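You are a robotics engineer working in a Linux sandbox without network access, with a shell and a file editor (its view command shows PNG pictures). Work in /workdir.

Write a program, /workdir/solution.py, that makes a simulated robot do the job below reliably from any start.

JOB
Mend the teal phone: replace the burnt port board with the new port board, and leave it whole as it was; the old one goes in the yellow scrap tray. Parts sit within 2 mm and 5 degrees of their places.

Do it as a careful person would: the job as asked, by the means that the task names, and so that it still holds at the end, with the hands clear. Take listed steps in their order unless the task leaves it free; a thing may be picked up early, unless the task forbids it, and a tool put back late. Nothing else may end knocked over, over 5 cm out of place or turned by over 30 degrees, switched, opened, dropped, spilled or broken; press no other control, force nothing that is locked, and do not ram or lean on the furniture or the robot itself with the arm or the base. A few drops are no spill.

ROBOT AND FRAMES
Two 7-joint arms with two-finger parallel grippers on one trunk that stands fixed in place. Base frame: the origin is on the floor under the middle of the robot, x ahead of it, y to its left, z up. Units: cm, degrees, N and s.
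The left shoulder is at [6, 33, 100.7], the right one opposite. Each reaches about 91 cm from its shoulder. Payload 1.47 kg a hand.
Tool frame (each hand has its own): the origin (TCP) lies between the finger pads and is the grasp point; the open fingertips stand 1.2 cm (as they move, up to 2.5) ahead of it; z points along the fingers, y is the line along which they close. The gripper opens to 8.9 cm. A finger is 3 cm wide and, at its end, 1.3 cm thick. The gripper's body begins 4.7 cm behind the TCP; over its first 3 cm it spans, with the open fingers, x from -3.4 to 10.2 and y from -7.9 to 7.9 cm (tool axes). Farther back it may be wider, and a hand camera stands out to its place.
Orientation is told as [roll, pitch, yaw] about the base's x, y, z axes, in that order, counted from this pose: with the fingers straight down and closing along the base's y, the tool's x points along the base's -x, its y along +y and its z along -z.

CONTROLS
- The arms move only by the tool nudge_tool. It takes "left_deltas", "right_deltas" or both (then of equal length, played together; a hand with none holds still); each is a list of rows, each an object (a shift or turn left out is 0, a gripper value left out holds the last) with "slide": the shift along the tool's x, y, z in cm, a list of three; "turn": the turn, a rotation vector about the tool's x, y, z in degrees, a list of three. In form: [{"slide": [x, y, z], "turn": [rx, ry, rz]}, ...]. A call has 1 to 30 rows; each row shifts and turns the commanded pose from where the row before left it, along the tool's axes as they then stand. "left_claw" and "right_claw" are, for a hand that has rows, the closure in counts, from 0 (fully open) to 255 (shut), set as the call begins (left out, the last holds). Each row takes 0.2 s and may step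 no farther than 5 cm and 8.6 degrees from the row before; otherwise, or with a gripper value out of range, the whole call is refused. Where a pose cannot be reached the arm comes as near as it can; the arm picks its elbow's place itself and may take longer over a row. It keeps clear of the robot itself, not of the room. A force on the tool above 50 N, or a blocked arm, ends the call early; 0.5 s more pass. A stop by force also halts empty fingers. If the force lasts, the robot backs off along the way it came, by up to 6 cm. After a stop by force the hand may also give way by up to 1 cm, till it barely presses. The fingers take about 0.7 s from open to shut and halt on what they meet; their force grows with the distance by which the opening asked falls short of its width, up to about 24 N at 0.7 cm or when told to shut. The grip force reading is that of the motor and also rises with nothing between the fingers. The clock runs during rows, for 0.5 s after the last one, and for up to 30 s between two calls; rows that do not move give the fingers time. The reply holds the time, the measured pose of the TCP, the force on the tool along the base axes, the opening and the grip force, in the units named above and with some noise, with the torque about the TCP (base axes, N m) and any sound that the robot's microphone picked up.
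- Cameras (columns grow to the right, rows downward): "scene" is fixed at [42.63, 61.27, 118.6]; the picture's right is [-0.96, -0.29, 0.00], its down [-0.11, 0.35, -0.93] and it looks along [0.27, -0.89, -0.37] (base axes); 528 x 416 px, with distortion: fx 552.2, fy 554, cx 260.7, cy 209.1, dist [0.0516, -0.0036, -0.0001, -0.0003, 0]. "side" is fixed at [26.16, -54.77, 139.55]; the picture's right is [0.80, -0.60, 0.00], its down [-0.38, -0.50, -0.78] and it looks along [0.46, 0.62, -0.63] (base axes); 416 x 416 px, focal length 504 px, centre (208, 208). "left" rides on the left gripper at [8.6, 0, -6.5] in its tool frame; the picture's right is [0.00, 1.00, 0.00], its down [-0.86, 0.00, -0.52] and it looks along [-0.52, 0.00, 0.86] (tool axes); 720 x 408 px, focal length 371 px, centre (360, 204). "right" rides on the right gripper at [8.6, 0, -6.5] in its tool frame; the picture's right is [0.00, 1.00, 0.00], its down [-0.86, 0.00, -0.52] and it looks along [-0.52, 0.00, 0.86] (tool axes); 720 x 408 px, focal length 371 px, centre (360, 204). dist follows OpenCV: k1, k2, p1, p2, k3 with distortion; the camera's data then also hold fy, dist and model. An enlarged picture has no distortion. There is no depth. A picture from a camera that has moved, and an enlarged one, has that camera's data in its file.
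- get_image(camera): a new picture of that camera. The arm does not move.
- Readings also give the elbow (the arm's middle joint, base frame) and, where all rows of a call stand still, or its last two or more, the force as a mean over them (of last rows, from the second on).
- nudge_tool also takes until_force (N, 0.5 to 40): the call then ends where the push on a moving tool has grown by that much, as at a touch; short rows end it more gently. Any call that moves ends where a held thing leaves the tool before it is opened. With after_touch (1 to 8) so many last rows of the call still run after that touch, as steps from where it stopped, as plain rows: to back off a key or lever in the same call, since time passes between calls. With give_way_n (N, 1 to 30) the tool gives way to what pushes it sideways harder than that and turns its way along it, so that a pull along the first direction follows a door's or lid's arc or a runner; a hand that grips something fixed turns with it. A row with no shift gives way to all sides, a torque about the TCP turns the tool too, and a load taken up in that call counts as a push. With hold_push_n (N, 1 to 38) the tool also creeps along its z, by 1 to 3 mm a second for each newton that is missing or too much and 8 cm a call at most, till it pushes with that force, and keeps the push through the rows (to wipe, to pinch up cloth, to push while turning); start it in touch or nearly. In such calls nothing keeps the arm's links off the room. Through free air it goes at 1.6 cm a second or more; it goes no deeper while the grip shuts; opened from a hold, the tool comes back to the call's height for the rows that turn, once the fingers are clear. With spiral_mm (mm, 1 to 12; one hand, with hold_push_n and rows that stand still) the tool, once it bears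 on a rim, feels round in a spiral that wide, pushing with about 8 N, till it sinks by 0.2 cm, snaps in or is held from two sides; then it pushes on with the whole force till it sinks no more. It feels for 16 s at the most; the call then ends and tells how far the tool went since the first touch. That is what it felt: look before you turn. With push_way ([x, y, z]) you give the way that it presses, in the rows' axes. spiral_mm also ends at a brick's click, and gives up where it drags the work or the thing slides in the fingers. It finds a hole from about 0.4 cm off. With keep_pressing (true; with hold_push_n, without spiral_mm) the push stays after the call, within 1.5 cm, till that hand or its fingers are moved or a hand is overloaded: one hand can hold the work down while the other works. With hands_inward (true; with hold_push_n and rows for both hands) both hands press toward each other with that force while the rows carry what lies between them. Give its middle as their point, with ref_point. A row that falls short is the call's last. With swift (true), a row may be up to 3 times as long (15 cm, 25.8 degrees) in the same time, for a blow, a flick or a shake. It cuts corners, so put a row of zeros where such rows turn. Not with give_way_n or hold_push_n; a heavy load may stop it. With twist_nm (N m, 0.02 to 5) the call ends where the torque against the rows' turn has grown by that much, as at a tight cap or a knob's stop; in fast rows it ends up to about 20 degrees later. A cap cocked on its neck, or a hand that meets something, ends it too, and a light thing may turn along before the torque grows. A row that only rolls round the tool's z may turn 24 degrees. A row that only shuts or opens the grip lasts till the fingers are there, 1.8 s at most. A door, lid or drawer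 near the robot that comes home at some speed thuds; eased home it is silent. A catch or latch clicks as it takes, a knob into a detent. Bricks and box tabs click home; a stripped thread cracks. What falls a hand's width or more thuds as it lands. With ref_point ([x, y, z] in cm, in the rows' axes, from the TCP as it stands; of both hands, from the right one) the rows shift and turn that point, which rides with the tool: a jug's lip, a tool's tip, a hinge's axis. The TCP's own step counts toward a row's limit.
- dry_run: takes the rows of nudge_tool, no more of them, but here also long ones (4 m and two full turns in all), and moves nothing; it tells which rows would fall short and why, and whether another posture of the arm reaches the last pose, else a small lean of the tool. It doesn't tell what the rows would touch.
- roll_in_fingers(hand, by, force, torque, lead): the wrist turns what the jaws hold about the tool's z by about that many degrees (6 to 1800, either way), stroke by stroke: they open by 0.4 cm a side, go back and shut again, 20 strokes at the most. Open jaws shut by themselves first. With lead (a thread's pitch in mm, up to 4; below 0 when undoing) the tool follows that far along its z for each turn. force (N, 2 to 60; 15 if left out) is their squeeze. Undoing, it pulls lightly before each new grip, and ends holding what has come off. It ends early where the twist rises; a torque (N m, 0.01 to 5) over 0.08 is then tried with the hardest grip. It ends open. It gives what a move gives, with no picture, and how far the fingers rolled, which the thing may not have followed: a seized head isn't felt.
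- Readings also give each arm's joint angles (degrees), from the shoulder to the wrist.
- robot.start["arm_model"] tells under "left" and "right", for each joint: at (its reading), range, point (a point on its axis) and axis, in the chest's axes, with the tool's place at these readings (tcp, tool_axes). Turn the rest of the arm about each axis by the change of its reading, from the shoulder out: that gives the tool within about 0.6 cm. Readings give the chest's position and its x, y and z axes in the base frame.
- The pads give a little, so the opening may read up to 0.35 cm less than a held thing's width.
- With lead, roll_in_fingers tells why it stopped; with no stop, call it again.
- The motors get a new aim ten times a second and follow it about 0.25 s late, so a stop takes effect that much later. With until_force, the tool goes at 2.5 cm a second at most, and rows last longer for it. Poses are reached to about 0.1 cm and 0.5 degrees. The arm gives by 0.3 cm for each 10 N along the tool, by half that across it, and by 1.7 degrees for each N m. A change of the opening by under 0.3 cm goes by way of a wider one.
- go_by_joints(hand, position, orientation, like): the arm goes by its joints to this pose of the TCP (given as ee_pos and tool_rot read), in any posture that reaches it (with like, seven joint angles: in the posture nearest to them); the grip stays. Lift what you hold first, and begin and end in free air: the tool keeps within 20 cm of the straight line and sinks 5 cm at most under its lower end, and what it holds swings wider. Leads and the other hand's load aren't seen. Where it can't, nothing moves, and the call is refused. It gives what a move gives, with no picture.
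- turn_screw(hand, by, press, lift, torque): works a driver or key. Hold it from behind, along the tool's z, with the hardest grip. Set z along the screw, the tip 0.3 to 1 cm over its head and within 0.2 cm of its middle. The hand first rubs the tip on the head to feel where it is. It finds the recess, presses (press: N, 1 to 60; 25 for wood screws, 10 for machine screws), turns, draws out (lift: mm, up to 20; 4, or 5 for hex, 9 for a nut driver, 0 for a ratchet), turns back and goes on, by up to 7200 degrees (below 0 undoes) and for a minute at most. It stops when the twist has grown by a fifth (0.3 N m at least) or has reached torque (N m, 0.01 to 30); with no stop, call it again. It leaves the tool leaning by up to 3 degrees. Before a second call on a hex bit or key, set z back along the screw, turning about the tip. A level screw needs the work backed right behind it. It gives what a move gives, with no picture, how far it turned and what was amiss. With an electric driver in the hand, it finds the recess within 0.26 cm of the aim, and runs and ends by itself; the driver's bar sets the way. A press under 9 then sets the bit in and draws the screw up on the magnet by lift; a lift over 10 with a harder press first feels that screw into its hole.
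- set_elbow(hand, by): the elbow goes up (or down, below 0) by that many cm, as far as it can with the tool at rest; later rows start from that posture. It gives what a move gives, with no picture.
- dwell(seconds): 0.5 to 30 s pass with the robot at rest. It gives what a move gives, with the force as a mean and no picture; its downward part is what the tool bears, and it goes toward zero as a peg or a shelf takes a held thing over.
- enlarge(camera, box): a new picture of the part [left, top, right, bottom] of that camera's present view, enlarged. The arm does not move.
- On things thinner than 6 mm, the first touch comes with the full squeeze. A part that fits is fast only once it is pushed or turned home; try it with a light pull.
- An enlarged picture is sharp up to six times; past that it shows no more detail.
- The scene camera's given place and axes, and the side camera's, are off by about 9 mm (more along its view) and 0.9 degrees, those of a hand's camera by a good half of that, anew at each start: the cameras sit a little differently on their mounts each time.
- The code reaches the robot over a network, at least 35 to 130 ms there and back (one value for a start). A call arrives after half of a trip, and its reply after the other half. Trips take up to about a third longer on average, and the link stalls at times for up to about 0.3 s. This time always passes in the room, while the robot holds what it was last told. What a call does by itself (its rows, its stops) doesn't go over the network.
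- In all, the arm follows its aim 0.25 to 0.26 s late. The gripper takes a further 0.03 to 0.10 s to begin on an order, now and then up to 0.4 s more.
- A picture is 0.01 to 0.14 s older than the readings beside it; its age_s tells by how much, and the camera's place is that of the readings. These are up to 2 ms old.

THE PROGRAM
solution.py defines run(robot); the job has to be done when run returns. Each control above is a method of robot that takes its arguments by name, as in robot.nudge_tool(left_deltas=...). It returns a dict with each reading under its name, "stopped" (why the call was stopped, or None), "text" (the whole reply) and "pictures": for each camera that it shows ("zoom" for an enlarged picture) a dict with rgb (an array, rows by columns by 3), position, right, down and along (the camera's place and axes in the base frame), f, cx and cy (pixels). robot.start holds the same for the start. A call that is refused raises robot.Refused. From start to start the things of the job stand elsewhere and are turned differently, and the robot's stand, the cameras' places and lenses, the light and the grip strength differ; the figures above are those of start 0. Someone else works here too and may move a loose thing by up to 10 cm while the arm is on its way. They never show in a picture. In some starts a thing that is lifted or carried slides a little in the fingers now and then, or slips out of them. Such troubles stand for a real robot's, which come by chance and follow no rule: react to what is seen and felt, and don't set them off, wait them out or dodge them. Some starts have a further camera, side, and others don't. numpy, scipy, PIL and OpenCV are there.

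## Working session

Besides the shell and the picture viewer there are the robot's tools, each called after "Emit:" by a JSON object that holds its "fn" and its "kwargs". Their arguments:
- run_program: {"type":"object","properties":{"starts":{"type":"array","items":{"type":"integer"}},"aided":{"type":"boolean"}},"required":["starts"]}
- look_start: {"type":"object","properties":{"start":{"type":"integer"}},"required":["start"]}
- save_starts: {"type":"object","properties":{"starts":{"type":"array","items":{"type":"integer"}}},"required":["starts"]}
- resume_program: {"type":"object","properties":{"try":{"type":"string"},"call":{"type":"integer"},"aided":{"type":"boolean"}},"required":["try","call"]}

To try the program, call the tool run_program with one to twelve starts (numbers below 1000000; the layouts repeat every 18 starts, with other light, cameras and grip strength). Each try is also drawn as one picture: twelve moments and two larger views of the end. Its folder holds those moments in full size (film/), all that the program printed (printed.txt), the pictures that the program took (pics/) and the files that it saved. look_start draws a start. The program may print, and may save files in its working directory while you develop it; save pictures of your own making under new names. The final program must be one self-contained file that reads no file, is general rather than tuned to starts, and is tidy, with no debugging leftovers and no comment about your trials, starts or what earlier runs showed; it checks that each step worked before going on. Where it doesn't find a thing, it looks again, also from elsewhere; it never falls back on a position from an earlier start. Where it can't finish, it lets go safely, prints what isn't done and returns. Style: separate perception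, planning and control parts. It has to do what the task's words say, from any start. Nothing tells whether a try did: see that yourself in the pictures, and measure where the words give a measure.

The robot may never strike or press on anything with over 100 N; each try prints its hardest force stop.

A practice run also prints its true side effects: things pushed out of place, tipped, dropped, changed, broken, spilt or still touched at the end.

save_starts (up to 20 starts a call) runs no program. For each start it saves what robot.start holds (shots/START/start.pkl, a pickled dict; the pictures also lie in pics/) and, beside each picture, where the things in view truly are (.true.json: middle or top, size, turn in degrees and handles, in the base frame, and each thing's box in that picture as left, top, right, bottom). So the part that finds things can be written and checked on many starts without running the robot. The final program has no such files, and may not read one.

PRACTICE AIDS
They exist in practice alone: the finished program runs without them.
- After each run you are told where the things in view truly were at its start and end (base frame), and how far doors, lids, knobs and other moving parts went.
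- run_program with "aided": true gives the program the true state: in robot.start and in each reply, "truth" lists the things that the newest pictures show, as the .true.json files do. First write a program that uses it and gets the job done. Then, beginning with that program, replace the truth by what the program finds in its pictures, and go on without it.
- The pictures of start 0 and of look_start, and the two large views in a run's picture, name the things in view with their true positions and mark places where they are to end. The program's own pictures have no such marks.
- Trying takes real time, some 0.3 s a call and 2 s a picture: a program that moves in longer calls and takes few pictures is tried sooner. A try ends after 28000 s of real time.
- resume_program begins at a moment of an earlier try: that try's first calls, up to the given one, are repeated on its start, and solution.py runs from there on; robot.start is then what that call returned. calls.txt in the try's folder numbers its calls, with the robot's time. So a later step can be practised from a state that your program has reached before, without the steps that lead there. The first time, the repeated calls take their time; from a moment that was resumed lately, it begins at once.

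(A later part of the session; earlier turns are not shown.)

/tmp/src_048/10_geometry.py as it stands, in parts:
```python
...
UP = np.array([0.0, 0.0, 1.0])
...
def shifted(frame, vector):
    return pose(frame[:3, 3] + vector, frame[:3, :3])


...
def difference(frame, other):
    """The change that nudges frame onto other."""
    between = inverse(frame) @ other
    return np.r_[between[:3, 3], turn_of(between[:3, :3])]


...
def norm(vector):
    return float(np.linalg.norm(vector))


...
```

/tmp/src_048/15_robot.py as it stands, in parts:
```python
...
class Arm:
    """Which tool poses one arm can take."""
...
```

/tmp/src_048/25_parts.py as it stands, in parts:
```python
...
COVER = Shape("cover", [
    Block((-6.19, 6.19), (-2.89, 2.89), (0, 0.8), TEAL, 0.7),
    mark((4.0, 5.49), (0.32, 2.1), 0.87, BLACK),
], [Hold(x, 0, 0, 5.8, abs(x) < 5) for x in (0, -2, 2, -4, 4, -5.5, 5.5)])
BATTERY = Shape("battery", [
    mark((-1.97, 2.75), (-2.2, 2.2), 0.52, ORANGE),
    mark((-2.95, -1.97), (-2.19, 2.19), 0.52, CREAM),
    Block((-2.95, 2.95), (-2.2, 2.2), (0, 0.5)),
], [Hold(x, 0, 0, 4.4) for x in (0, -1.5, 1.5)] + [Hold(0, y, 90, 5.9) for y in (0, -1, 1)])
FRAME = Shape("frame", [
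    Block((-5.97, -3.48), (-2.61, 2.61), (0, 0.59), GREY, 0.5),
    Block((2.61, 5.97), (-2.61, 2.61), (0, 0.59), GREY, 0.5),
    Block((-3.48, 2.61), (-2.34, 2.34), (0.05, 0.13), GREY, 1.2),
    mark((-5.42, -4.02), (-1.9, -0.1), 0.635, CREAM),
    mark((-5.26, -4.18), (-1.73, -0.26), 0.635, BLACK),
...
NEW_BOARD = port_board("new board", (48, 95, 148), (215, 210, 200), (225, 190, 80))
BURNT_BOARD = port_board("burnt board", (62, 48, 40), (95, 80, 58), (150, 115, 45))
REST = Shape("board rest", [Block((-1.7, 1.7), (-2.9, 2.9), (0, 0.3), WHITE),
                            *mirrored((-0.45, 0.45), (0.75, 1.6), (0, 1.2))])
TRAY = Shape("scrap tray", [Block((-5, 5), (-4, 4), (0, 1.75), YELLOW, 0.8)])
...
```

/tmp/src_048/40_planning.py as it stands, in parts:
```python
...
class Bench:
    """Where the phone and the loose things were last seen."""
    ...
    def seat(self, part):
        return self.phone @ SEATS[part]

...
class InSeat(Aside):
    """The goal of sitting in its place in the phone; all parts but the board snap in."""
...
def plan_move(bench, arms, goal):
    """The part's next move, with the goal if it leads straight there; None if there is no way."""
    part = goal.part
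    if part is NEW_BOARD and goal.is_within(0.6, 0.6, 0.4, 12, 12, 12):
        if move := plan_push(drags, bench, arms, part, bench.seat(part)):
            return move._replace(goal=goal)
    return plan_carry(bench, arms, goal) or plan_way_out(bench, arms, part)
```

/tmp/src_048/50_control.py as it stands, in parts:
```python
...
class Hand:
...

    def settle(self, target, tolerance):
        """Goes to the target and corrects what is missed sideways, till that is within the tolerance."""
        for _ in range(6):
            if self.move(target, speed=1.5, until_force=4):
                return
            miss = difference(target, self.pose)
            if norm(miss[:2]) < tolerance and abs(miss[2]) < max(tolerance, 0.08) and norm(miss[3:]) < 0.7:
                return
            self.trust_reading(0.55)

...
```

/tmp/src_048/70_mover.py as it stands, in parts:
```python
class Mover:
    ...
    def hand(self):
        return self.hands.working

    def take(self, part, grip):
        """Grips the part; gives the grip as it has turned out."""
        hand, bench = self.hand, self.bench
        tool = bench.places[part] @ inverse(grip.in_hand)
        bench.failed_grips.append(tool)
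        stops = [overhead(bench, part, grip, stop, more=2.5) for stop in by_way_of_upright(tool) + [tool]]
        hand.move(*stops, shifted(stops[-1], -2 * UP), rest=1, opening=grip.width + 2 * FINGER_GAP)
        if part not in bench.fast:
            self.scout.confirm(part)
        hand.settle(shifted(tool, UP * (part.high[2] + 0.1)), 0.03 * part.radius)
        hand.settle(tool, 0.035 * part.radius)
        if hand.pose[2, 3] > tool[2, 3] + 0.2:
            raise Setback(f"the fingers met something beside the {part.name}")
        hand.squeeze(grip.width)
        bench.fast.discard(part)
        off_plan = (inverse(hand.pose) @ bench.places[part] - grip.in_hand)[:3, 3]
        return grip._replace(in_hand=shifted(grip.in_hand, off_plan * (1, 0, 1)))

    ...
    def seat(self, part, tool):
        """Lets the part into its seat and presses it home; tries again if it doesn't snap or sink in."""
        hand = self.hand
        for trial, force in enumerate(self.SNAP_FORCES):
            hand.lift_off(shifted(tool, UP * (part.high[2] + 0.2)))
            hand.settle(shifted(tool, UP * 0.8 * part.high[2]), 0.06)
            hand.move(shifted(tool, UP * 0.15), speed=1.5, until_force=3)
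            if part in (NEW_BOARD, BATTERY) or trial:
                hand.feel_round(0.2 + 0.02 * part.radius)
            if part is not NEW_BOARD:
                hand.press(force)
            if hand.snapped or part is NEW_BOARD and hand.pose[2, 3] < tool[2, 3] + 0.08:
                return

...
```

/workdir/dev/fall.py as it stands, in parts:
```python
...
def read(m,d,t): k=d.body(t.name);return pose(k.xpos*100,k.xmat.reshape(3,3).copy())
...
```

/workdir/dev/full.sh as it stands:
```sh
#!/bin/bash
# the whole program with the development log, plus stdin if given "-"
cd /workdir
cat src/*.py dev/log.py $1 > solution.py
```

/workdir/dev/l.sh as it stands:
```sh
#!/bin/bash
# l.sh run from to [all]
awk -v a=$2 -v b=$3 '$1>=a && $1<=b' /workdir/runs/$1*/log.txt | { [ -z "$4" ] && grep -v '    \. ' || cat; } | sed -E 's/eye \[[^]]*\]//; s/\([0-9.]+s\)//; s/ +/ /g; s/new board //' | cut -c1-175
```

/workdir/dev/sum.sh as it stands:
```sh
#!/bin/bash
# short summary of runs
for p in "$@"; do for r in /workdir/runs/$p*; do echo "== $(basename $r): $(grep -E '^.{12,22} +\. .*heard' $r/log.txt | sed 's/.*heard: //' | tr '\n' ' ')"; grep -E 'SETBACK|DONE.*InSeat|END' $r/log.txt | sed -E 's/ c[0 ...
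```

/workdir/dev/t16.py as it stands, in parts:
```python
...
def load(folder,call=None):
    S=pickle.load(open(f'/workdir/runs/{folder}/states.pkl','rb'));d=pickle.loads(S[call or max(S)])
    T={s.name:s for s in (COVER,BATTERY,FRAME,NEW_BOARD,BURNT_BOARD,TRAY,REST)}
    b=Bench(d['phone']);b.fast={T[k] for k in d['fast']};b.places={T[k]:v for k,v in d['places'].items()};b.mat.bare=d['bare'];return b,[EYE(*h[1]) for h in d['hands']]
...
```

```bash
cd /workdir && diff /tmp/src_041/70_mover.py src/70_mover.py; diff /tmp/src_041/50_control.py src/50_control.py; ls /tmp/src_041; ls runs/048_start42 runs/048_start42/pics | head -40
```

```text
13,19d12
<     def approach(self, part, grip, tool, opening):
<         """Brings the fingers over the part, and checks that it is still there."""
<         poses = [overhead(self.bench, part, grip, stop, more=2.5) for stop in by_way_of_upright(tool) + [tool]]
<         self.hand.move(*poses, shifted(poses[-1], -2 * UP), rest=1, opening=opening)
<         if part not in self.bench.fast:
<             self.scout.confirm(part)
< 
25c18,21
<         self.approach(part, grip, tool, grip.width + 2 * FINGER_GAP)
---
>         stops = [overhead(bench, part, grip, stop, more=2.5) for stop in by_way_of_upright(tool) + [tool]]
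>         hand.move(*stops, shifted(stops[-1], -2 * UP), rest=1, opening=grip.width + 2 * FINGER_GAP)
>         if part not in bench.fast:
>             self.scout.confirm(part)
31d26
<         bench.failed_grips.pop()
36,37c31,32
<     def carry(self, part, grip, target):
<         start, end = self.hand.aim, target @ inverse(grip.in_hand)
---
>     def carry(self, part, grip, end):
>         start = self.hand.aim
63a59
>         tool = move.target @ inverse(grip.in_hand)
65c61
<             self.carry(part, grip, move.target)
---
>             self.carry(part, grip, tool)
68d63
<             tool = move.target @ inverse(grip.in_hand)
73a69
>             bench.failed_grips += [tool] * hand.stuck
75c71
<             self.scout.lost.add(part)
---
>             self.scout.lose(part)
76a73
>         bench.failed_grips.pop()
84,92c81,92
<     def drag(self, part, move):
<         """Slides the part along under the shut fingertips."""
<         hand, bench, grip = self.hand, self.bench, move.grip
<         start, end = (place @ inverse(grip.in_hand) for place in (levelled(bench.places[part]), move.target))
<         self.approach(part, grip, start, WIDE_OPEN)
<         hand.move(shifted(start, UP * 1.5), speed=4, rest=2, opening=0)
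<         hand.move(shifted(start, -UP * 0.5), speed=1.5, until_force=2)
<         way = (end - start)[:3, 3] * (1, 1, 0)
<         hand.move(pose(hand.aim[:3, 3] + way, end[:3, :3]), speed=2, rest=1, hold_push_n=3)
---
>     def push(self, part, move):
>         """Slides the part along with the shut fingers, under their tips or ahead of them."""
>         hand, bench = self.hand, self.bench
>         bench.pushes.append(move)
>         above = at_height(move.start, bench.safe_height() + 3.5)
>         hand.move(shifted(above, 2 * UP), above, rest=1, opening=WIDE_OPEN)
>         self.scout.confirm(part)
>         hand.move(rest=4, opening=0)
>         hand.move(shifted(move.start, -UP * 0.8 * move.on_top), speed=1.5, until_force=2)
>         how = {"hold_push_n": 1 + part.radius} if move.on_top else {"until_force": 6}
>         hand.move(at_height(move.end, hand.aim[2, 3]), speed=1.5, rest=1, **how)
>         bench.places[part] = move.target
96,98c96,97
<             self.scout.known.discard(BURNT_BOARD)
<         bench.places[part] = move.target
<         hand.lift_off(overhead(bench, part, grip, hand.aim, more=2))
---
>             self.scout.lose(part)
>         hand.lift_off(at_height(hand.aim, above[2, 3] + 1))
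102c101
<         self.transfer(part, move) if move.grip.width else self.drag(part, move)
---
>         self.push(part, move) if isinstance(move, Push) else self.transfer(part, move)
109c108
<                 hand.move(shifted(hand.aim, UP * (self.bench.level - hand.aim[2, 3])), speed=2, until_force=3)
---
>                 hand.move(at_height(hand.aim, self.bench.level), speed=2, until_force=3)
112c111
<             above = shifted(hand.aim, UP * max(self.bench.safe_height() + 5 - hand.aim[2, 3], 1))
---
>             above = at_height(hand.aim, max(self.bench.safe_height() + 5, hand.aim[2, 3] + 1))
10_geometry.py
15_robot.py
20_shapes.py
25_parts.py
30_perception.py
40_planning.py
50_control.py
60_scout.py
70_mover.py
90_job.py
runs/048_start42:
calls.txt
film
film.png
log.txt
pics
printed.txt
solution.py
states.pkl

runs/048_start42/pics:
000_left.json
000_left.png
000_right.json
000_right.png
000_scene.json
000_scene.png
000_side.json
000_side.png
005_zoom.json
005_zoom.png
008_right.json
008_right.png
010_zoom.json
010_zoom.png
013_right.json
013_right.png
015_zoom.json
015_zoom.png
017_zoom.json
017_zoom.png
020_zoom.json
020_zoom.png
022_right.json
022_right.png
025_zoom.json
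025_zoom.png
028_right.json
028_right.png
030_right.json
```

```bash
cd /workdir && cat dev/ed.py && python - <<'E'
import sys;sys.path.insert(0,'dev')
import re
p='src/70_mover.py';s=open(p).read()
s=s.replace("""        hand.settle(shifted(tool, UP * (part.high[2] + 0.1)), 0.03 * part.radius)
        hand.settle(tool, 0.035 * part.radius)
""","""        hand.settle(shifted(tool, UP * (part.high[2] + 0.1)))
        hand.settle(tool)
""").replace("hand.settle(shifted(tool, UP * 0.8 * part.high[2]), 0.06)","hand.settle(shifted(tool, UP * 0.8 * part.high[2]))")
open(p,'w').write(s)
p='src/50_control.py';s=open(p).read()
s=s.replace('''    def settle(self, target, tolerance):
        """Goes to the target and corrects what is missed sideways, till that is within the tolerance."""''','''    def settle(self, target):
        """Goes to the target and corrects what is missed, till that is under a millimetre or the hand touches."""''').replace("norm(miss[:2]) < tolerance and abs(miss[2]) < max(tolerance, 0.08) and","norm(miss[:2]) < 0.065 and abs(miss[2]) < 0.08 and")
open(p,'w').write(s)
E
grep -n "settle" src/*.py dev/*.py | cut -c1-150; dev/full.sh
```

```text
def sub(p,a,b):
    import glob
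    p=glob.glob(f'/workdir/src/{p}*')[0]
    s=open(p).read();assert s.count(a)==1,(p,a,s.count(a));open(p,'w').write(s.replace(a,b))
def between(p,a,b,new):
    import glob
    p=glob.glob(f'/workdir/src/{p}*')[0]
    s=open(p).read();i=s.index(a);j=s.index(b,i) if b else len(s);open(p,'w').write(s[:i]+new+s[j:])
src/50_control.py:101:    def settle(self, target):
src/70_mover.py:22:        hand.settle(shifted(tool, UP * (part.high[2] + 0.1)))
src/70_mover.py:23:        hand.settle(tool)
src/70_mover.py:47:            hand.settle(shifted(tool, UP * 0.8 * part.high[2]))
dev/ex1.py:12:            h.settle(shifted(t,UP*.4),.06);a=tip();t0=h.reply['clock'];low=shifted(t,-UP*.12)
dev/ex2.py:13:            h.settle(shifted(t,UP*.4),.04);h.move(shifted(t,UP*.15),speed=1.5,until_force=3);a=tip();s=''
dev/ex2.py:20:            h.lift_off(shifted(base,UP*.5));h.aim=h.pose;h.settle(base,.05);h.move(rest=3,opening=3.6)
```

Emit:
{"fn": "run_program", "kwargs": {"starts": [100,101,102,103,104,105,106,107,108,109,110,111]}}

```text
start 100: the program ran to its end; ended at 517 s after 308 calls; force stops 0; side effects: none; picture: runs/049_start100/film.png
truly, at the start (base frame, cm): new port board middle [77.1, -13.0, 75.6], turned -21.0 degrees; teal back cover middle [68.0, 6.0, 76.8], turned -90.0 degrees; scrap top [74.4, 18.3, 74.6], turned -52.0 degrees; orange phone middle [64.0, -36.0, 74.6], turned -86.0 degrees; board rest middle [77.1, -13.0, 74.8], turned -111.0 degrees
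truly, at the end (base frame, cm): new port board middle [68.0, 11.0, 76.6], turned -90.0 degrees; grey speaker frame middle [68.0, 6.0, 76.7], turned -90.0 degrees; orange phone battery middle [68.0, 6.4, 76.8], turned -90.0 degrees; teal back cover middle [68.0, 6.0, 76.8], turned -90.0 degrees; burnt port board middle [74.4, 18.3, 74.8], turned -97.0 degrees; scrap top [74.4, 18.3, 74.6], turned -52.0 degrees; yellow scrap tray middle [74.4, 18.3, 75.1], turned -52.0 degrees; orange phone middle [64.0, -36.0, 74.6], turned -86.0 degrees
101 SETBACK in advance the part slipped out of the fingers
Starting over with the battery: the part slipped out of the fingers.
The phone is whole again with its new port board, and the burnt one is in the scrap tray.
517 END real 447 cpu 45

start 101: the program ran to its end; ended at 452 s after 272 calls; force stops 0; side effects: none; picture: runs/049_start101/film.png
truly, at the start (base frame, cm): new port board middle [64.6, -17.3, 75.6], turned -9.0 degrees; teal back cover middle [58.0, 11.0, 76.8], turned -90.0 degrees; scrap top [66.6, 11.5, 74.6], turned 10.0 degrees; orange phone middle [54.0, -31.0, 74.6], turned -86.0 degrees; board rest middle [64.6, -17.3, 74.8], turned -99.0 degrees; yellow scrap tray middle [66.6, 11.5, 75.1], turned 10.0 degrees
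truly, at the end (base frame, cm): new port board middle [58.0, 16.0, 76.6], turned -90.0 degrees; grey speaker frame middle [58.0, 11.0, 76.7], turned -90.0 degrees; teal back cover middle [58.0, 11.0, 76.8], turned -90.0 degrees; burnt port board middle [66.7, 11.4, 74.8], turned -80.0 degrees; scrap top [66.6, 11.5, 74.6], turned 10.0 degrees; yellow scrap tray middle [66.6, 11.5, 75.1], turned 10.0 degrees; orange phone middle [54.0, -31.0, 74.6], turned -86.0 degrees; screen press middle [57.5, -51.0, 76.5], turned -90.0 degrees; phone leaflet middle [89.6, 12.7, 87.3], turned -90.0 degrees
The phone is whole again with its new port board, and the burnt one is in the scrap tray.
452 END real 392 cpu 26

start 102: the program ran to its end; ended at 4932 s after 2367 calls; force stops 0; side effects: none; picture: runs/049_start102/film.png
truly, at the start (base frame, cm): new port board middle [50.4, -12.7, 75.6], turned -1.0 degrees; teal back cover middle [58.0, 1.0, 76.8], turned -90.0 degrees; scrap top [64.1, -18.0, 74.6], turned -8.0 degrees; board rest middle [50.4, -12.7, 74.8], turned -91.0 degrees; yellow scrap tray middle [64.1, -18.0, 75.1], turned -8.0 degrees; orange phone middle [54.0, -41.0, 74.6], turned -86.0 degrees
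truly, at the end (base frame, cm): new port board middle [58.0, 6.0, 76.6], turned -90.0 degrees; grey speaker frame middle [58.0, 1.0, 76.7], turned -90.0 degrees; orange phone battery middle [58.1, 17.1, 74.5], turned -90.0 degrees; teal back cover middle [67.1, 2.1, 74.6], turned -90.0 degrees; burnt port board middle [64.1, -18.0, 74.8], turned -98.0 degrees; scrap top [64.1, -18.0, 74.6], turned -8.0 degrees; orange phone middle [54.0, -41.0, 74.6], turned -86.0 degrees; screen press middle [57.5, -61.0, 76.5], turned -90.0 degrees; board rest middle [50.4, -12.7, 74.8], turned -91.0 degrees; phone leaflet middle [89.3, 4.0, 87.3], turned -90.0 degrees; new phone screen middle [69.0, -42.0, 75.6], turned 90.0 degrees
222 SETBACK in advance the fingers missed the part
Starting over with the burnt board: the fingers missed the part.
The repair is not finished: the battery could not be brought into its place.
4931 END real 4026 cpu 1256

start 103: the program ran to its end; ended at 498 s after 306 calls; force stops 0; side effects: none; picture: runs/049_start103/film.png
truly, at the start (base frame, cm): new port board middle [70.3, -13.1, 75.6], turned -39.0 degrees; teal back cover middle [68.0, 11.0, 76.8], turned -90.0 degrees; scrap top [80.5, -8.0, 74.6], turned -90.0 degrees; board rest middle [70.3, -13.1, 74.8], turned -129.0 degrees; orange phone middle [64.0, -31.0, 74.6], turned -86.0 degrees; yellow scrap tray middle [80.5, -8.0, 75.1], turned -90.0 degrees
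truly, at the end (base frame, cm): new port board middle [68.0, 16.0, 76.6], turned -90.0 degrees; grey speaker frame middle [68.0, 11.0, 76.7], turned -90.0 degrees; teal back cover middle [68.0, 11.0, 76.8], turned -90.0 degrees; burnt port board middle [80.4, -8.0, 74.8], turned -90.0 degrees; scrap top [80.5, -8.0, 74.6], turned -90.0 degrees; orange phone middle [64.0, -31.0, 74.6], turned -86.0 degrees; board rest middle [70.3, -13.1, 74.8], turned -129.0 degrees; new phone screen middle [79.0, -32.0, 75.6], turned 90.0 degrees; screen rest middle [79.0, -32.0, 74.8], turned -90.0 degrees; yellow scrap tray middle [80.5, -8.0, 75.1], turned -90.0 degrees; screen press middle [67.5, -51.0, 76.5], turned -90.0 degrees
The phone is whole again with its new port board, and the burnt one is in the scrap tray.
498 END real 462 cpu 39

start 104: the program ran to its end; ended at 352 s after 233 calls; force stops 0; side effects: none; picture: runs/049_start104/film.png
truly, at the start (base frame, cm): new port board middle [59.0, -26.9, 75.6], turned -17.0 degrees; teal back cover middle [58.0, -4.0, 76.8], turned -90.0 degrees; scrap top [67.8, -3.8, 74.6], turned 142.0 degrees; board rest middle [59.0, -26.9, 74.8], turned -107.0 degrees; orange phone middle [54.0, -46.0, 74.6], turned -86.0 degrees; yellow scrap tray middle [67.8, -3.8, 75.1], turned 142.0 degrees
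truly, at the end (base frame, cm): new port board middle [58.0, 1.0, 76.6], turned -90.0 degrees; teal back cover middle [58.0, -4.0, 76.8], turned -90.0 degrees; burnt port board middle [67.8, -3.8, 74.8], turned -83.0 degrees; scrap top [67.8, -3.8, 74.6], turned 142.0 degrees; board rest middle [59.0, -26.9, 74.8], turned -107.0 degrees; yellow scrap tray middle [67.8, -3.8, 75.1], turned 142.0 degrees; orange phone middle [54.0, -46.0, 74.6], turned -86.0 degrees; new phone screen middle [69.0, -47.0, 75.6], turned 90.0 degrees; screen rest middle [69.0, -47.0, 74.8], turned -90.0 degrees; phone leaflet middle [89.5, -2.4, 87.3], turned -90.0 degrees
The phone is whole again with its new port board, and the burnt one is in the scrap tray.
352 END real 342 cpu 24

start 105: the program ran to its end; ended at 425 s after 257 calls; force stops 0; side effects: none; picture: runs/049_start105/film.png
truly, at the start (base frame, cm): new port board middle [55.6, -3.9, 75.6], turned -27.0 degrees; teal back cover middle [58.0, 11.0, 76.8], turned -90.0 degrees; scrap top [70.5, -8.0, 74.6], turned -90.0 degrees; board rest middle [55.6, -3.9, 74.8], turned -117.0 degrees; orange phone middle [54.0, -31.0, 74.6], turned -86.0 degrees
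truly, at the end (base frame, cm): new port board middle [58.0, 16.0, 76.6], turned -90.0 degrees; grey speaker frame middle [58.0, 11.0, 76.7], turned -90.0 degrees; orange phone battery middle [58.0, 11.4, 76.8], turned -90.0 degrees; teal back cover middle [58.0, 11.0, 76.8], turned -90.0 degrees; burnt port board middle [70.7, -7.9, 74.8], turned -90.0 degrees; scrap top [70.5, -8.0, 74.6], turned -90.0 degrees; board rest middle [55.6, -3.9, 74.8], turned -117.0 degrees; orange phone middle [54.0, -31.0, 74.6], turned -86.0 degrees; screen press middle [57.5, -51.0, 76.5], turned -90.0 degrees; phone leaflet middle [89.3, 10.3, 87.3], turned -91.0 degrees; yellow scrap tray middle [70.5, -8.0, 75.1], turned -90.0 degrees
The phone is whole again with its new port board, and the burnt one is in the scrap tray.
425 END real 385 cpu 26

start 106: the program ran to its end; ended at 438 s after 262 calls; force stops 0; side effects: none; picture: runs/049_start106/film.png
truly, at the start (base frame, cm): new port board middle [60.9, -20.7, 75.6], turned 12.0 degrees; teal back cover middle [63.0, 1.0, 76.8], turned -90.0 degrees; scrap top [75.5, -18.0, 74.6], turned -90.0 degrees; board rest middle [60.9, -20.7, 74.8], turned -78.0 degrees; orange phone middle [59.0, -41.0, 74.6], turned -86.0 degrees
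truly, at the end (base frame, cm): new port board middle [63.0, 6.0, 76.6], turned -90.0 degrees; grey speaker frame middle [63.0, 1.0, 76.7], turned -90.0 degrees; orange phone battery middle [63.0, 1.4, 76.8], turned -91.0 degrees; teal back cover middle [63.0, 1.0, 76.8], turned -90.0 degrees; burnt port board middle [75.5, -17.8, 74.8], turned -90.0 degrees; scrap top [75.5, -17.9, 74.6], turned -90.0 degrees; board rest middle [60.9, -20.7, 74.8], turned -78.0 degrees; orange phone middle [59.0, -41.0, 74.6], turned -86.0 degrees; yellow scrap tray middle [75.5, -17.9, 75.1], turned -90.0 degrees; new phone screen middle [74.0, -42.0, 75.6], turned 90.0 degrees; screen rest middle [74.0, -42.0, 74.8], turned -90.0 degrees
The phone is whole again with its new port board, and the burnt one is in the scrap tray.
438 END real 384 cpu 27

start 107: the program ran to its end; ended at 395 s after 247 calls; force stops 0; side effects: none; picture: runs/049_start107/film.png
truly, at the start (base frame, cm): new port board middle [60.8, -6.7, 75.6], turned -32.0 degrees; teal back cover middle [63.0, 11.0, 76.8], turned -90.0 degrees; scrap top [72.0, 12.3, 74.6], turned -107.0 degrees; board rest middle [60.8, -6.7, 74.8], turned -122.0 degrees; orange phone middle [59.0, -31.0, 74.6], turned -86.0 degrees; new phone screen middle [74.0, -32.0, 75.6], turned 90.0 degrees; yellow scrap tray middle [72.0, 12.3, 75.1], turned -107.0 degrees; screen rest middle [74.0, -32.0, 74.8], turned -90.0 degrees
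truly, at the end (base frame, cm): new port board middle [63.0, 15.9, 76.6], turned -90.0 degrees; grey speaker frame middle [63.0, 11.0, 76.7], turned -90.0 degrees; orange phone battery middle [63.0, 11.4, 76.8], turned -90.0 degrees; teal back cover middle [63.0, 11.0, 76.8], turned -90.0 degrees; burnt port board middle [72.0, 12.4, 74.8], turned -107.0 degrees; scrap top [72.0, 12.3, 74.6], turned -107.0 degrees; yellow scrap tray middle [72.0, 12.3, 75.1], turned -107.0 degrees; board rest middle [60.8, -6.7, 74.8], turned -122.0 degrees; orange phone middle [59.0, -31.0, 74.6], turned -86.0 degrees; screen press middle [62.5, -51.0, 76.5], turned -90.0 degrees
274 SETBACK in advance the part slipped out of the fingers
Starting over with the battery: the part slipped out of the fingers.
The phone is whole again with its new port board, and the burnt one is in the scrap tray.
395 END real 360 cpu 23

start 108: the program ran to its end; ended at 378 s after 252 calls; force stops 0; side effects: none; picture: runs/049_start108/film.png
truly, at the start (base frame, cm): new port board middle [69.6, -25.6, 75.6], turned 27.0 degrees; teal back cover middle [63.0, -4.0, 76.8], turned -90.0 degrees; scrap top [72.3, 1.7, 74.6], turned -1.0 degrees; board rest middle [69.6, -25.6, 74.8], turned -63.0 degrees; orange phone middle [59.0, -46.0, 74.6], turned -86.0 degrees
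truly, at the end (base frame, cm): new port board middle [63.0, 1.0, 76.6], turned -90.0 degrees; teal back cover middle [63.0, -4.0, 76.8], turned -90.0 degrees; burnt port board middle [70.8, 1.8, 74.8], turned -92.0 degrees; scrap top [72.3, 1.7, 74.6], turned -1.0 degrees; board rest middle [69.6, -25.6, 74.8], turned -63.0 degrees; orange phone middle [59.0, -46.0, 74.6], turned -86.0 degrees; yellow scrap tray middle [72.3, 1.7, 75.1], turned -1.0 degrees; new phone screen middle [74.0, -47.0, 75.6], turned 90.0 degrees; screen rest middle [74.0, -47.0, 74.8], turned -90.0 degrees
The phone is whole again with its new port board, and the burnt one is in the scrap tray.
378 END real 345 cpu 23

start 109: the program ran to its end; ended at 369 s after 239 calls; force stops 0; side effects: none; picture: runs/049_start109/film.png
truly, at the start (base frame, cm): new port board middle [53.3, -13.3, 75.6], turned -11.0 degrees; teal back cover middle [58.0, 6.0, 76.8], turned -90.0 degrees; scrap top [63.7, -7.1, 74.6], turned 43.0 degrees; board rest middle [53.3, -13.3, 74.8], turned -101.0 degrees; orange phone middle [54.0, -36.0, 74.6], turned -86.0 degrees; yellow scrap tray middle [63.7, -7.1, 75.1], turned 43.0 degrees; new phone screen middle [69.0, -37.0, 75.6], turned 90.0 degrees; screen rest middle [69.0, -37.0, 74.8], turned -90.0 degrees
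truly, at the end (base frame, cm): new port board middle [58.0, 10.9, 76.6], turned -90.0 degrees; grey speaker frame middle [58.0, 6.0, 76.7], turned -90.0 degrees; orange phone battery middle [58.0, 6.4, 76.8], turned -91.0 degrees; teal back cover middle [58.0, 6.0, 76.8], turned -90.0 degrees; burnt port board middle [63.7, -7.1, 74.8], turned -92.0 degrees; scrap top [63.7, -7.1, 74.6], turned 43.0 degrees; orange phone middle [54.0, -36.0, 74.6], turned -86.0 degrees; yellow scrap tray middle [63.7, -7.1, 75.1], turned 43.0 degrees; screen press middle [57.5, -56.0, 76.5], turned -90.0 degrees; board rest middle [53.3, -13.3, 74.8], turned -101.0 degrees; phone leaflet middle [89.2, 5.4, 87.3], turned -90.0 degrees; new phone screen middle [69.0, -37.0, 75.6], turned 90.0 degrees
201 SETBACK in advance the part slipped out of the fingers
Starting over with the new board: the part slipped out of the fingers.
The phone is whole again with its new port board, and the burnt one is in the scrap tray.
369 END real 341 cpu 26

start 110: the program ran to its end; ended at 399 s after 243 calls; force stops 0; side effects: none; picture: runs/049_start110/film.png
truly, at the start (base frame, cm): new port board middle [52.7, -10.6, 75.6], turned 7.0 degrees; teal back cover middle [53.0, 6.0, 76.8], turned -90.0 degrees; scrap top [65.5, -13.0, 74.6], turned -90.0 degrees; board rest middle [52.7, -10.6, 74.8], turned -83.0 degrees; yellow scrap tray middle [65.5, -13.0, 75.1], turned -90.0 degrees; orange phone middle [49.0, -36.0, 74.6], turned -86.0 degrees; new phone screen middle [64.0, -37.0, 75.6], turned 90.0 degrees; screen rest middle [64.0, -37.0, 74.8], turned -90.0 degrees
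truly, at the end (base frame, cm): new port board middle [53.0, 10.9, 76.6], turned -90.0 degrees; grey speaker frame middle [53.0, 6.0, 76.7], turned -90.0 degrees; orange phone battery middle [53.0, 6.4, 76.8], turned -90.0 degrees; teal back cover middle [53.0, 6.0, 76.8], turned -90.0 degrees; burnt port board middle [65.6, -13.0, 74.8], turned -90.0 degrees; scrap top [65.5, -13.0, 74.6], turned -90.0 degrees; orange phone middle [49.0, -36.0, 74.6], turned -86.0 degrees; screen press middle [52.5, -56.0, 76.5], turned -90.0 degrees; phone leaflet middle [84.9, 6.0, 87.3], turned -90.0 degrees; board rest middle [52.7, -10.6, 74.8], turned -83.0 degrees; new phone screen middle [64.0, -37.0, 75.6], turned 90.0 degrees; screen rest middle [64.0, -37.0, 74.8], turned -90.0 degrees; yellow scrap tray middle [65.5, -13.0, 75.1], turned -90.0 degrees
The phone is whole again with its new port board, and the burnt one is in the scrap tray.
399 END real 369 cpu 26

start 111: the program ran to its end; ended at 532 s after 300 calls; force stops 0; side effects: none; picture: runs/049_start111/film.png
truly, at the start (base frame, cm): new port board middle [63.6, -13.1, 75.6], turned -7.0 degrees; teal back cover middle [68.0, 6.0, 76.8], turned -90.0 degrees; scrap top [73.5, -8.8, 74.6], turned -148.0 degrees; board rest middle [63.6, -13.1, 74.8], turned -97.0 degrees; yellow scrap tray middle [73.5, -8.8, 75.1], turned -148.0 degrees; orange phone middle [64.0, -36.0, 74.6], turned -86.0 degrees
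truly, at the end (base frame, cm): new port board middle [68.0, 10.9, 76.6], turned -90.0 degrees; grey speaker frame middle [68.0, 6.0, 76.7], turned -91.0 degrees; teal back cover middle [68.0, 6.0, 76.8], turned -90.0 degrees; burnt port board middle [73.0, -8.2, 74.8], turned -103.0 degrees; scrap top [73.4, -9.0, 74.6], turned -148.0 degrees; orange phone middle [64.0, -36.0, 74.6], turned -86.0 degrees; board rest middle [63.6, -13.1, 74.8], turned -97.0 degrees; yellow scrap tray middle [73.4, -9.0, 75.1], turned -148.0 degrees
The phone is whole again with its new port board, and the burnt one is in the scrap tray.
532 END real 476 cpu 63
```

```bash
cd /workdir; dev/l.sh 049_start102 200 560 | head -70
```

```text
 207.6 c121 p36 calibrate_eye cover n9 q0.94 [67.06 2.1 74.18] y-90.0 t0.0 
 222.0 c129 p36 SETBACK in advance the fingers missed the part
 232.1 c136 p39 identify burnt board q0.72 [58.04 5.93 76.38] y-89.6 t0.0 
 232.1 c136 p39 plan_move burnt board InTray InTray right w1.6 cost 9 tool [58.01 5.93 79.11] yaw -180 lean [-0. 7.] -> [ 64.09 -17.97 74.55] y-97.9 t0.0 
 245.6 c146 p40 fit scrap tray q0.71 [-0.15 -0.01 -0.05] 
 260.0 c156 p43 identify burnt board q0.77 [ 64.06 -17.97 74.57] y-98.3 t0.0 
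 260.0 c156 p43 advance DONE burnt board InTray 
 268.9 c162 p46 identify q0.89 [ 50.45 -12.76 75.41] y-1.0 t0.0 
 268.9 c162 p46 plan_move InSeat InSeat right w1.6 cost 9 tool [ 50.45 -12.79 78.14] yaw -91 lean [-7. 0.] -> [58. 6. 76.31] y-90.0 t0.0 
 275.5 c164 p47 fit q0.84 [-0.01 -0. 0. ] 
 294.2 c173 p47 feel_round [58.05 6. 79.07] F [-0.3, -1.5, 2.8] 
 294.2 c173 p47 seat clicked False miss [-0. 0.01 0.04] 
 305.4 c181 p50 identify q0.82 [58.04 5.99 76.38] y-90.0 t0.0 
 305.4 c181 p50 advance DONE InSeat [ 0.01 0.03 0.07 0. -0. -0.04] 
 305.4 c181 p50 plan_move frame InSeat InSeat right w5.2 cost 2 tool [58.05 15.76 76.48] yaw -90 lean [ 0. -0.] -> [58. 1.03 76.31] y-90.0 t0.0 
 311.1 c183 p51 fit frame q0.84 [-0.02 -0.02 0.02] 
 329.1 c196 p51 press [57.96 -3.34 78.63] F [-2.7, -6.3, 12.0] 
 329.1 c196 p51 seat frame clicked True miss [-0.04 -0.08 0.01] 
 341.0 c204 p54 identify frame q0.78 [57.99 1.01 76.41] y-90.4 t0.0 
 341.0 c204 p54 advance DONE frame InSeat [ 0.02 -0.01 0.1 0. 0. -0.45] 
 341.0 c204 p54 plan_move battery InSeat NoneType left w4.4 cost 2 tool [67.03 14.11 76.64] yaw 270 lean [ 0. -0.] -> [58. 17.03 74.16] y-90.0 t0.0 
 355.2 c208 p56 plan_move battery InSeat NoneType left w4.4 cost 2 tool [67.03 14.11 76.64] yaw 270 lean [ 0. -0.] -> [58. 17.03 74.16] y-90.0 t0.0 
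 367.4 c209 p56 go_to right (34, 42, 103, 90) 
 369.8 c210 p56 go_to left (52, 20, 100, 90) 
 379.0 c216 p59 identify battery q0.96 [67.02 14.13 74.2 ] y-90.1 t0.0 
 379.0 c216 p59 plan_move battery InSeat NoneType left w4.4 cost 2 tool [67.02 14.13 76.64] yaw 270 lean [-0. -0.] -> [58. 17.03 74.16] y-90.0 t0.0 
 392.5 c218 p60 fit battery q0.88 [0.01 0.01 0. ] 
 422.7 c239 p63 identify battery q0.95 [58.01 16.99 74.21] y-90.2 t0.0 
 422.7 c239 p63 plan_move battery InSeat NoneType left w4.4 cost 2 tool [58.01 16.99 76.65] yaw 270 lean [ 0. -0.] -> [58. 17.03 74.16] y-90.0 t0.0 
 439.0 c243 p65 plan_move battery InSeat NoneType left w4.4 cost 2 tool [58.01 16.99 76.65] yaw 270 lean [ 0. -0.] -> [67. 13.03 74.16] y-90.0 t0.0 
 450.9 c245 p66 fit battery q0.88 [ 0.01 0. -0.02] 
 476.5 c261 p69 identify battery q0.96 [67.03 13.01 74.19] y-90.2 t0.0 
 476.5 c261 p69 plan_move battery InSeat NoneType left w4.4 cost 2 tool [67.03 13.01 76.64] yaw 270 lean [ 0. -0.] -> [67. 13.03 74.16] y-90.0 t0.0 
 490.9 c265 p71 plan_move battery InSeat NoneType left w4.4 cost 2 tool [67.03 13.01 76.64] yaw 270 lean [ 0. -0.] -> [58. 17.03 74.16] y-90.0 t0.0 
 503.4 c267 p72 fit battery q0.88 [ 0.04 -0.01 0. ] 
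 529.6 c284 p75 identify battery q0.96 [57.98 16.95 74.2 ] y-89.9 t0.0 
 529.6 c284 p75 plan_move battery InSeat NoneType left w4.4 cost 2 tool [57.98 16.95 76.64] yaw 270 lean [ 0. -0.] -> [58. 17.03 74.16] y-90.0 t0.0 
 544.5 c288 p77 plan_move battery InSeat NoneType left w4.4 cost 2 tool [57.98 16.95 76.64] yaw 270 lean [ 0. -0.] -> [67. 13.03 74.16] y-90.0 t0.0 
 554.7 c290 p78 fit battery q0.88 [-0. 0.01 0.07] 
```

View /workdir/runs/049_start102/film.png

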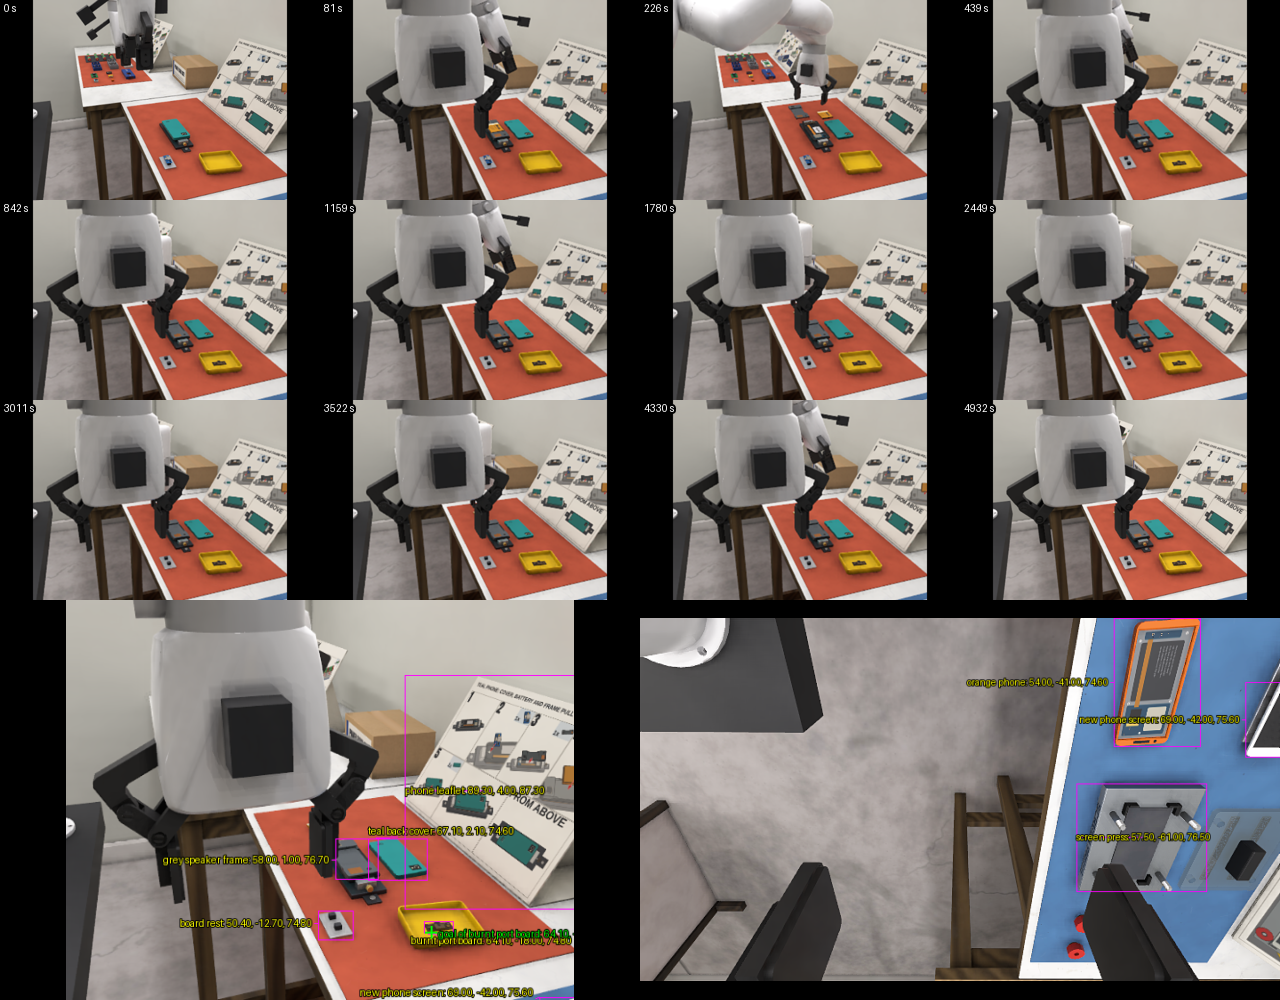

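```bash
cd /workdir && cat > /tmp/t.py <<'E'
import pickle,glob
exec(''.join(open(f).read() for f in sorted(glob.glob('/workdir/src/*.py'))))
SH={s.name:s for s in (COVER,BATTERY,FRAME,NEW_BOARD,BURNT_BOARD,TRAY,REST)}
S=pickle.load(open('runs/049_start102/states.pkl','rb'));d=pickle.loads(S[204])
st=pickle.load(open('shots/12/start.pkl','rb'))
b=Bench(d['phone']);b.places={SH[k]:v for k,v in d['places'].items()};b.mat.bare=d['bare']
arms={Arm(st,'left'):15,Arm(st,'right'):0}
print(difference(b.seat(FRAME),b.places[FRAME]).round(2),plan_move(b,arms,InSeat(b,BATTERY)).goal)
b.places[FRAME]=b.seat(FRAME);print(plan_move(b,arms,InSeat(b,BATTERY)).goal)
E
python /tmp/t.py; dev/l.sh 049_start102 207 223 all; for a in "100 92 102" "107 264 275" "109 190 202"; do set -- $a; echo == $1; dev/l.sh 049_start$1 $2 $3 all; done; echo == 63;  dev/l.sh 048_start63 84 92 all
```

```text
[ 0.02 -0.01  0.1   0.    0.   -0.45] None
<__main__.InSeat object at 0x7fba0a67c7d0>
 207.6 c120 p35 . r 15 [71.91, -6.17, 86.16] [-0.2, -9.7, 60.0] F [0.0, -0.2, -0.3] w 8.85 0.1 
 207.6 c121 p36 calibrate_eye cover n9 q0.94 [67.06 2.1 74.18] y-90.0 t0.0 
 213.6 c122 p36 . r 18 [58.06, 6.18, 80.27] [0.5, 0.0, -179.8] F [-0.5, 0.1, -1.3] w 2.54 0.0 
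 215.0 c123 p36 . r 4 [58.02, 6.11, 79.29] [0.4, 0.0, -179.9] F [0.6, -0.7, 0.1] w 2.54 0.0 
 215.8 c124 p36 . r 1 [57.99, 5.97, 79.41] [0.0, 0.2, -179.9] F [-0.5, 0.2, 0.1] w 2.54 0.1 
 216.9 c125 p36 . r 2 [57.88, 6.03, 78.87] [0.0, 0.2, -179.9] F [-0.6, 0.3, 1.3] w 2.54 0.3 
 217.7 c126 p36 . r 1 [57.9, 6.05, 78.86] [0.1, 0.1, -179.9] F [-2.4, -0.4, 4.1] w 2.58 0.4 
 218.5 c127 p36 . r 1 [58.03, 6.04, 78.85] [0.0, 0.1, -179.9] F [-1.4, 0.2, 3.1] w 2.56 0.1 
 220.2 c128 p36 . r 3 [58.2, 5.99, 79.25] [-0.1, 0.2, -179.9] F [-1.3, -0.8, 7.2] w 1.25 2.0 
 222.0 c129 p36 . r 3 [58.2, 5.98, 79.28] [-0.1, 0.2, -179.9] F [0.5, 0.8, -0.2] w 2.61 0.0 
 222.0 c129 p36 SETBACK in advance the fingers missed the part
== 100
 92.7 c51 p16 . l 1 [68.03, 6.47, 79.48] [-0.2, 0.0, -89.6] F [0.5, -0.2, -0.1] w 5.38 0.1 
 93.7 c52 p16 . l 2 [67.91, 6.47, 78.95] [-0.2, 0.0, -89.7] F [-0.3, 0.2, 0.0] w 5.38 0.0 
 94.5 c53 p16 . l 1 [68.08, 6.49, 78.92] [-0.3, 0.1, -89.6] F [-0.2, 0.3, 0.1] w 5.38 0.0 
 95.3 c54 p16 . l 1 [67.96, 6.38, 78.95] [0.1, -0.4, -90.2] F [-0.1, -0.7, -0.5] w 5.38 0.1 
 96.9 c55 p16 . l 3 [68.0, 6.39, 78.96] [0.1, -0.4, -90.1] F [0.5, 0.8, 0.1] w 4.43 21.4 
 97.9 c56 p16 . l 2 [67.9, 6.46, 79.98] [0.1, -0.4, -90.1] F [0.8, -1.2, -0.5] w 4.43 21.7 heard: pop
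 100.9 c57 p16 . l 12 [61.39, 6.09, 79.93] [0.2, 0.1, -174.1] F [-0.2, -0.3, 0.7] w 3.62 0.1 stopped in row 12 (left hand): the held thing left the tool;
 100.9 c57 p16 SETBACK in advance the part slipped out of the fingers
== 107
 265.2 c161 p43 . l 11 [61.95, 27.06, 77.13] [-0.1, 0.2, 89.7] F [-0.1, 0.1, 0.1] w 5.42 0.2 
 266.0 c162 p43 . l 1 [62.07, 26.98, 77.26] [-0.1, 0.2, 89.7] F [-0.1, -0.4, 0.1] w 5.42 0.1 
 266.8 c163 p43 . l 1 [62.07, 27.0, 77.26] [0.0, -0.3, 90.2] F [-0.6, -0.4, -0.1] w 5.42 0.0 
 267.9 c164 p43 . l 2 [62.06, 27.04, 76.65] [0.0, -0.3, 90.2] F [-0.2, -0.8, -0.6] w 5.42 0.0 
 269.8 c165 p43 . l 3 [62.05, 27.03, 76.67] [0.0, -0.3, 90.2] F [0.1, -1.4, 1.2] w 4.4 23.7 
 271.6 c166 p43 . l 6 [62.06, 27.02, 79.96] [0.0, -0.3, 90.2] F [0.1, 0.0, -1.4] w 4.4 23.2 
 274.0 c167 p43 . l 7 [63.12, 11.34, 80.01] [0.1, -0.3, 90.2] F [-0.3, -0.3, 0.1] w 3.63 0.0 stopped in row 7 (left hand): the held thing left the tool; 
 274.0 c167 p43 SETBACK in advance the part slipped out of the fingers
== 109
 191.4 c118 p34 . l 7 [53.17, -13.3, 80.27] [0.2, 0.0, -101.7] F [0.9, -0.3, -0.2] w 2.57 0.0 
 191.4 c119 p35 fit q0.74 [ 0.02 0.01 -0.03] 
 193.5 c120 p35 . l 7 [53.13, -13.31, 78.6] [0.2, 0.0, -101.7] F [-0.3, -0.1, 0.3] w 2.57 0.0 
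 194.2 c121 p35 . l 1 [53.27, -13.39, 78.45] [0.2, 0.0, -101.7] F [-0.3, -0.4, 0.2] w 2.57 0.0 
 195.2 c122 p35 . l 2 [53.26, -13.39, 77.98] [0.2, 0.0, -101.7] F [0.5, -0.4, 0.1] w 2.57 0.0 
 196.6 c123 p35 . l 3 [53.25, -13.38, 77.96] [0.2, 0.0, -101.7] F [-0.9, -0.1, -1.0] w 1.59 8.0 
 197.9 c124 p35 . l 4 [53.25, -13.35, 79.83] [0.2, 0.0, -101.7] F [-0.3, -0.3, -0.6] w 1.59 8.0 
 201.0 c125 p35 . l 11 [57.95, 10.83, 79.84] [0.1, 0.1, 179.7] F [-0.2, 0.1, -1.1] w 1.24 0.0 stopped in row 11 (left hand): the held thing left the tool;
 201.0 c125 p35 SETBACK in advance the part slipped out of the fingers
== 63
 85.3 c46 p16 . l 4 [62.81, 1.49, 79.46] [-0.2, 0.0, 89.7] F [-0.3, -0.3, -0.7] w 5.42 0.0 
 86.2 c47 p16 . l 1 [62.98, 1.47, 79.51] [-0.2, 0.1, 89.7] F [-0.3, 0.4, -0.2] w 5.42 0.0 
 87.2 c48 p16 . l 2 [62.98, 1.46, 78.96] [-0.2, 0.0, 89.7] F [-0.3, -0.2, -0.1] w 5.42 0.2 
 88.6 c49 p16 . l 3 [63.0, 1.48, 78.97] [0.1, 0.3, 90.2] F [1.1, -0.1, 0.6] w 4.41 21.8 heard: pop
 89.6 c50 p16 . l 2 [62.96, 1.48, 80.04] [0.2, 0.3, 90.2] F [-0.4, 0.3, -0.2] w 4.41 21.9 
 91.7 c51 p16 . l 7 [61.98, 17.22, 79.98] [0.3, 0.2, 90.1] F [-0.1, 0.1, -0.4] w 3.52 0.0 stopped in row 7 (left hand): the held thing left the tool; 
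 91.7 c51 p16 SETBACK in advance the part slipped out of the fingers
```

```bash
cd /workdir && dev/sum.sh 049 | grep -E '==|SETB'; grep -h 'DONE.*InSeat' runs/049*/log.txt runs/048*/log.txt | sed -E 's/.*DONE ([a-z ]+) InSeat \[(.*)\].*/\1;\2/' | python -c "
import sys,numpy as np,collections
D=collections.defaultdict(list)
for l in sys.stdin:
    n,v=l.split(';');D[n].append([float(x) for x in v.split()])
for n,v in D.items(): v=np.array(v);print(n,len(v),'min',v.min(0),'max',v.max(0))
"
```

```text
== 049_start100: pop pop pop snap pop snap pop snap snap snap 
 100.9 SETBACK in advance the part slipped out of the fingers
== 049_start101: pop pop pop snap snap snap 
== 049_start102: pop pop pop snap 
 222.0 SETBACK in advance the fingers missed the part
== 049_start103: pop pop pop snap snap snap 
== 049_start104: pop pop pop snap snap snap 
== 049_start105: pop pop pop snap snap snap 
== 049_start106: pop pop pop snap snap snap 
== 049_start107: pop pop pop snap snap snap 
 274.0 SETBACK in advance the part slipped out of the fingers
== 049_start108: pop pop pop snap snap snap 
== 049_start109: pop pop pop snap snap snap 
 201.0 SETBACK in advance the part slipped out of the fingers
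== 049_start110: pop pop pop snap snap snap 
== 049_start111: pop pop pop snap snap pop snap snap 
new board 18 min [-0.04 -0.06 -0.01  0.   -0.   -0.26] max [ 0.04  0.05  0.11  0.   -0.    0.22]
frame 18 min [ 0.   -0.02  0.01  0.   -0.   -0.57] max [ 0.05  0.03  0.1   0.   -0.    0.41]
battery 17 min [ 0.   -0.01 -0.06  0.   -0.   -0.54] max [ 0.05  0.02  0.07  0.   -0.    0.24]
cover 17 min [-0.04 -0.02 -0.03  0.    0.   -0.33] max [0.04 0.02 0.03 0.   0.   0.45]
```

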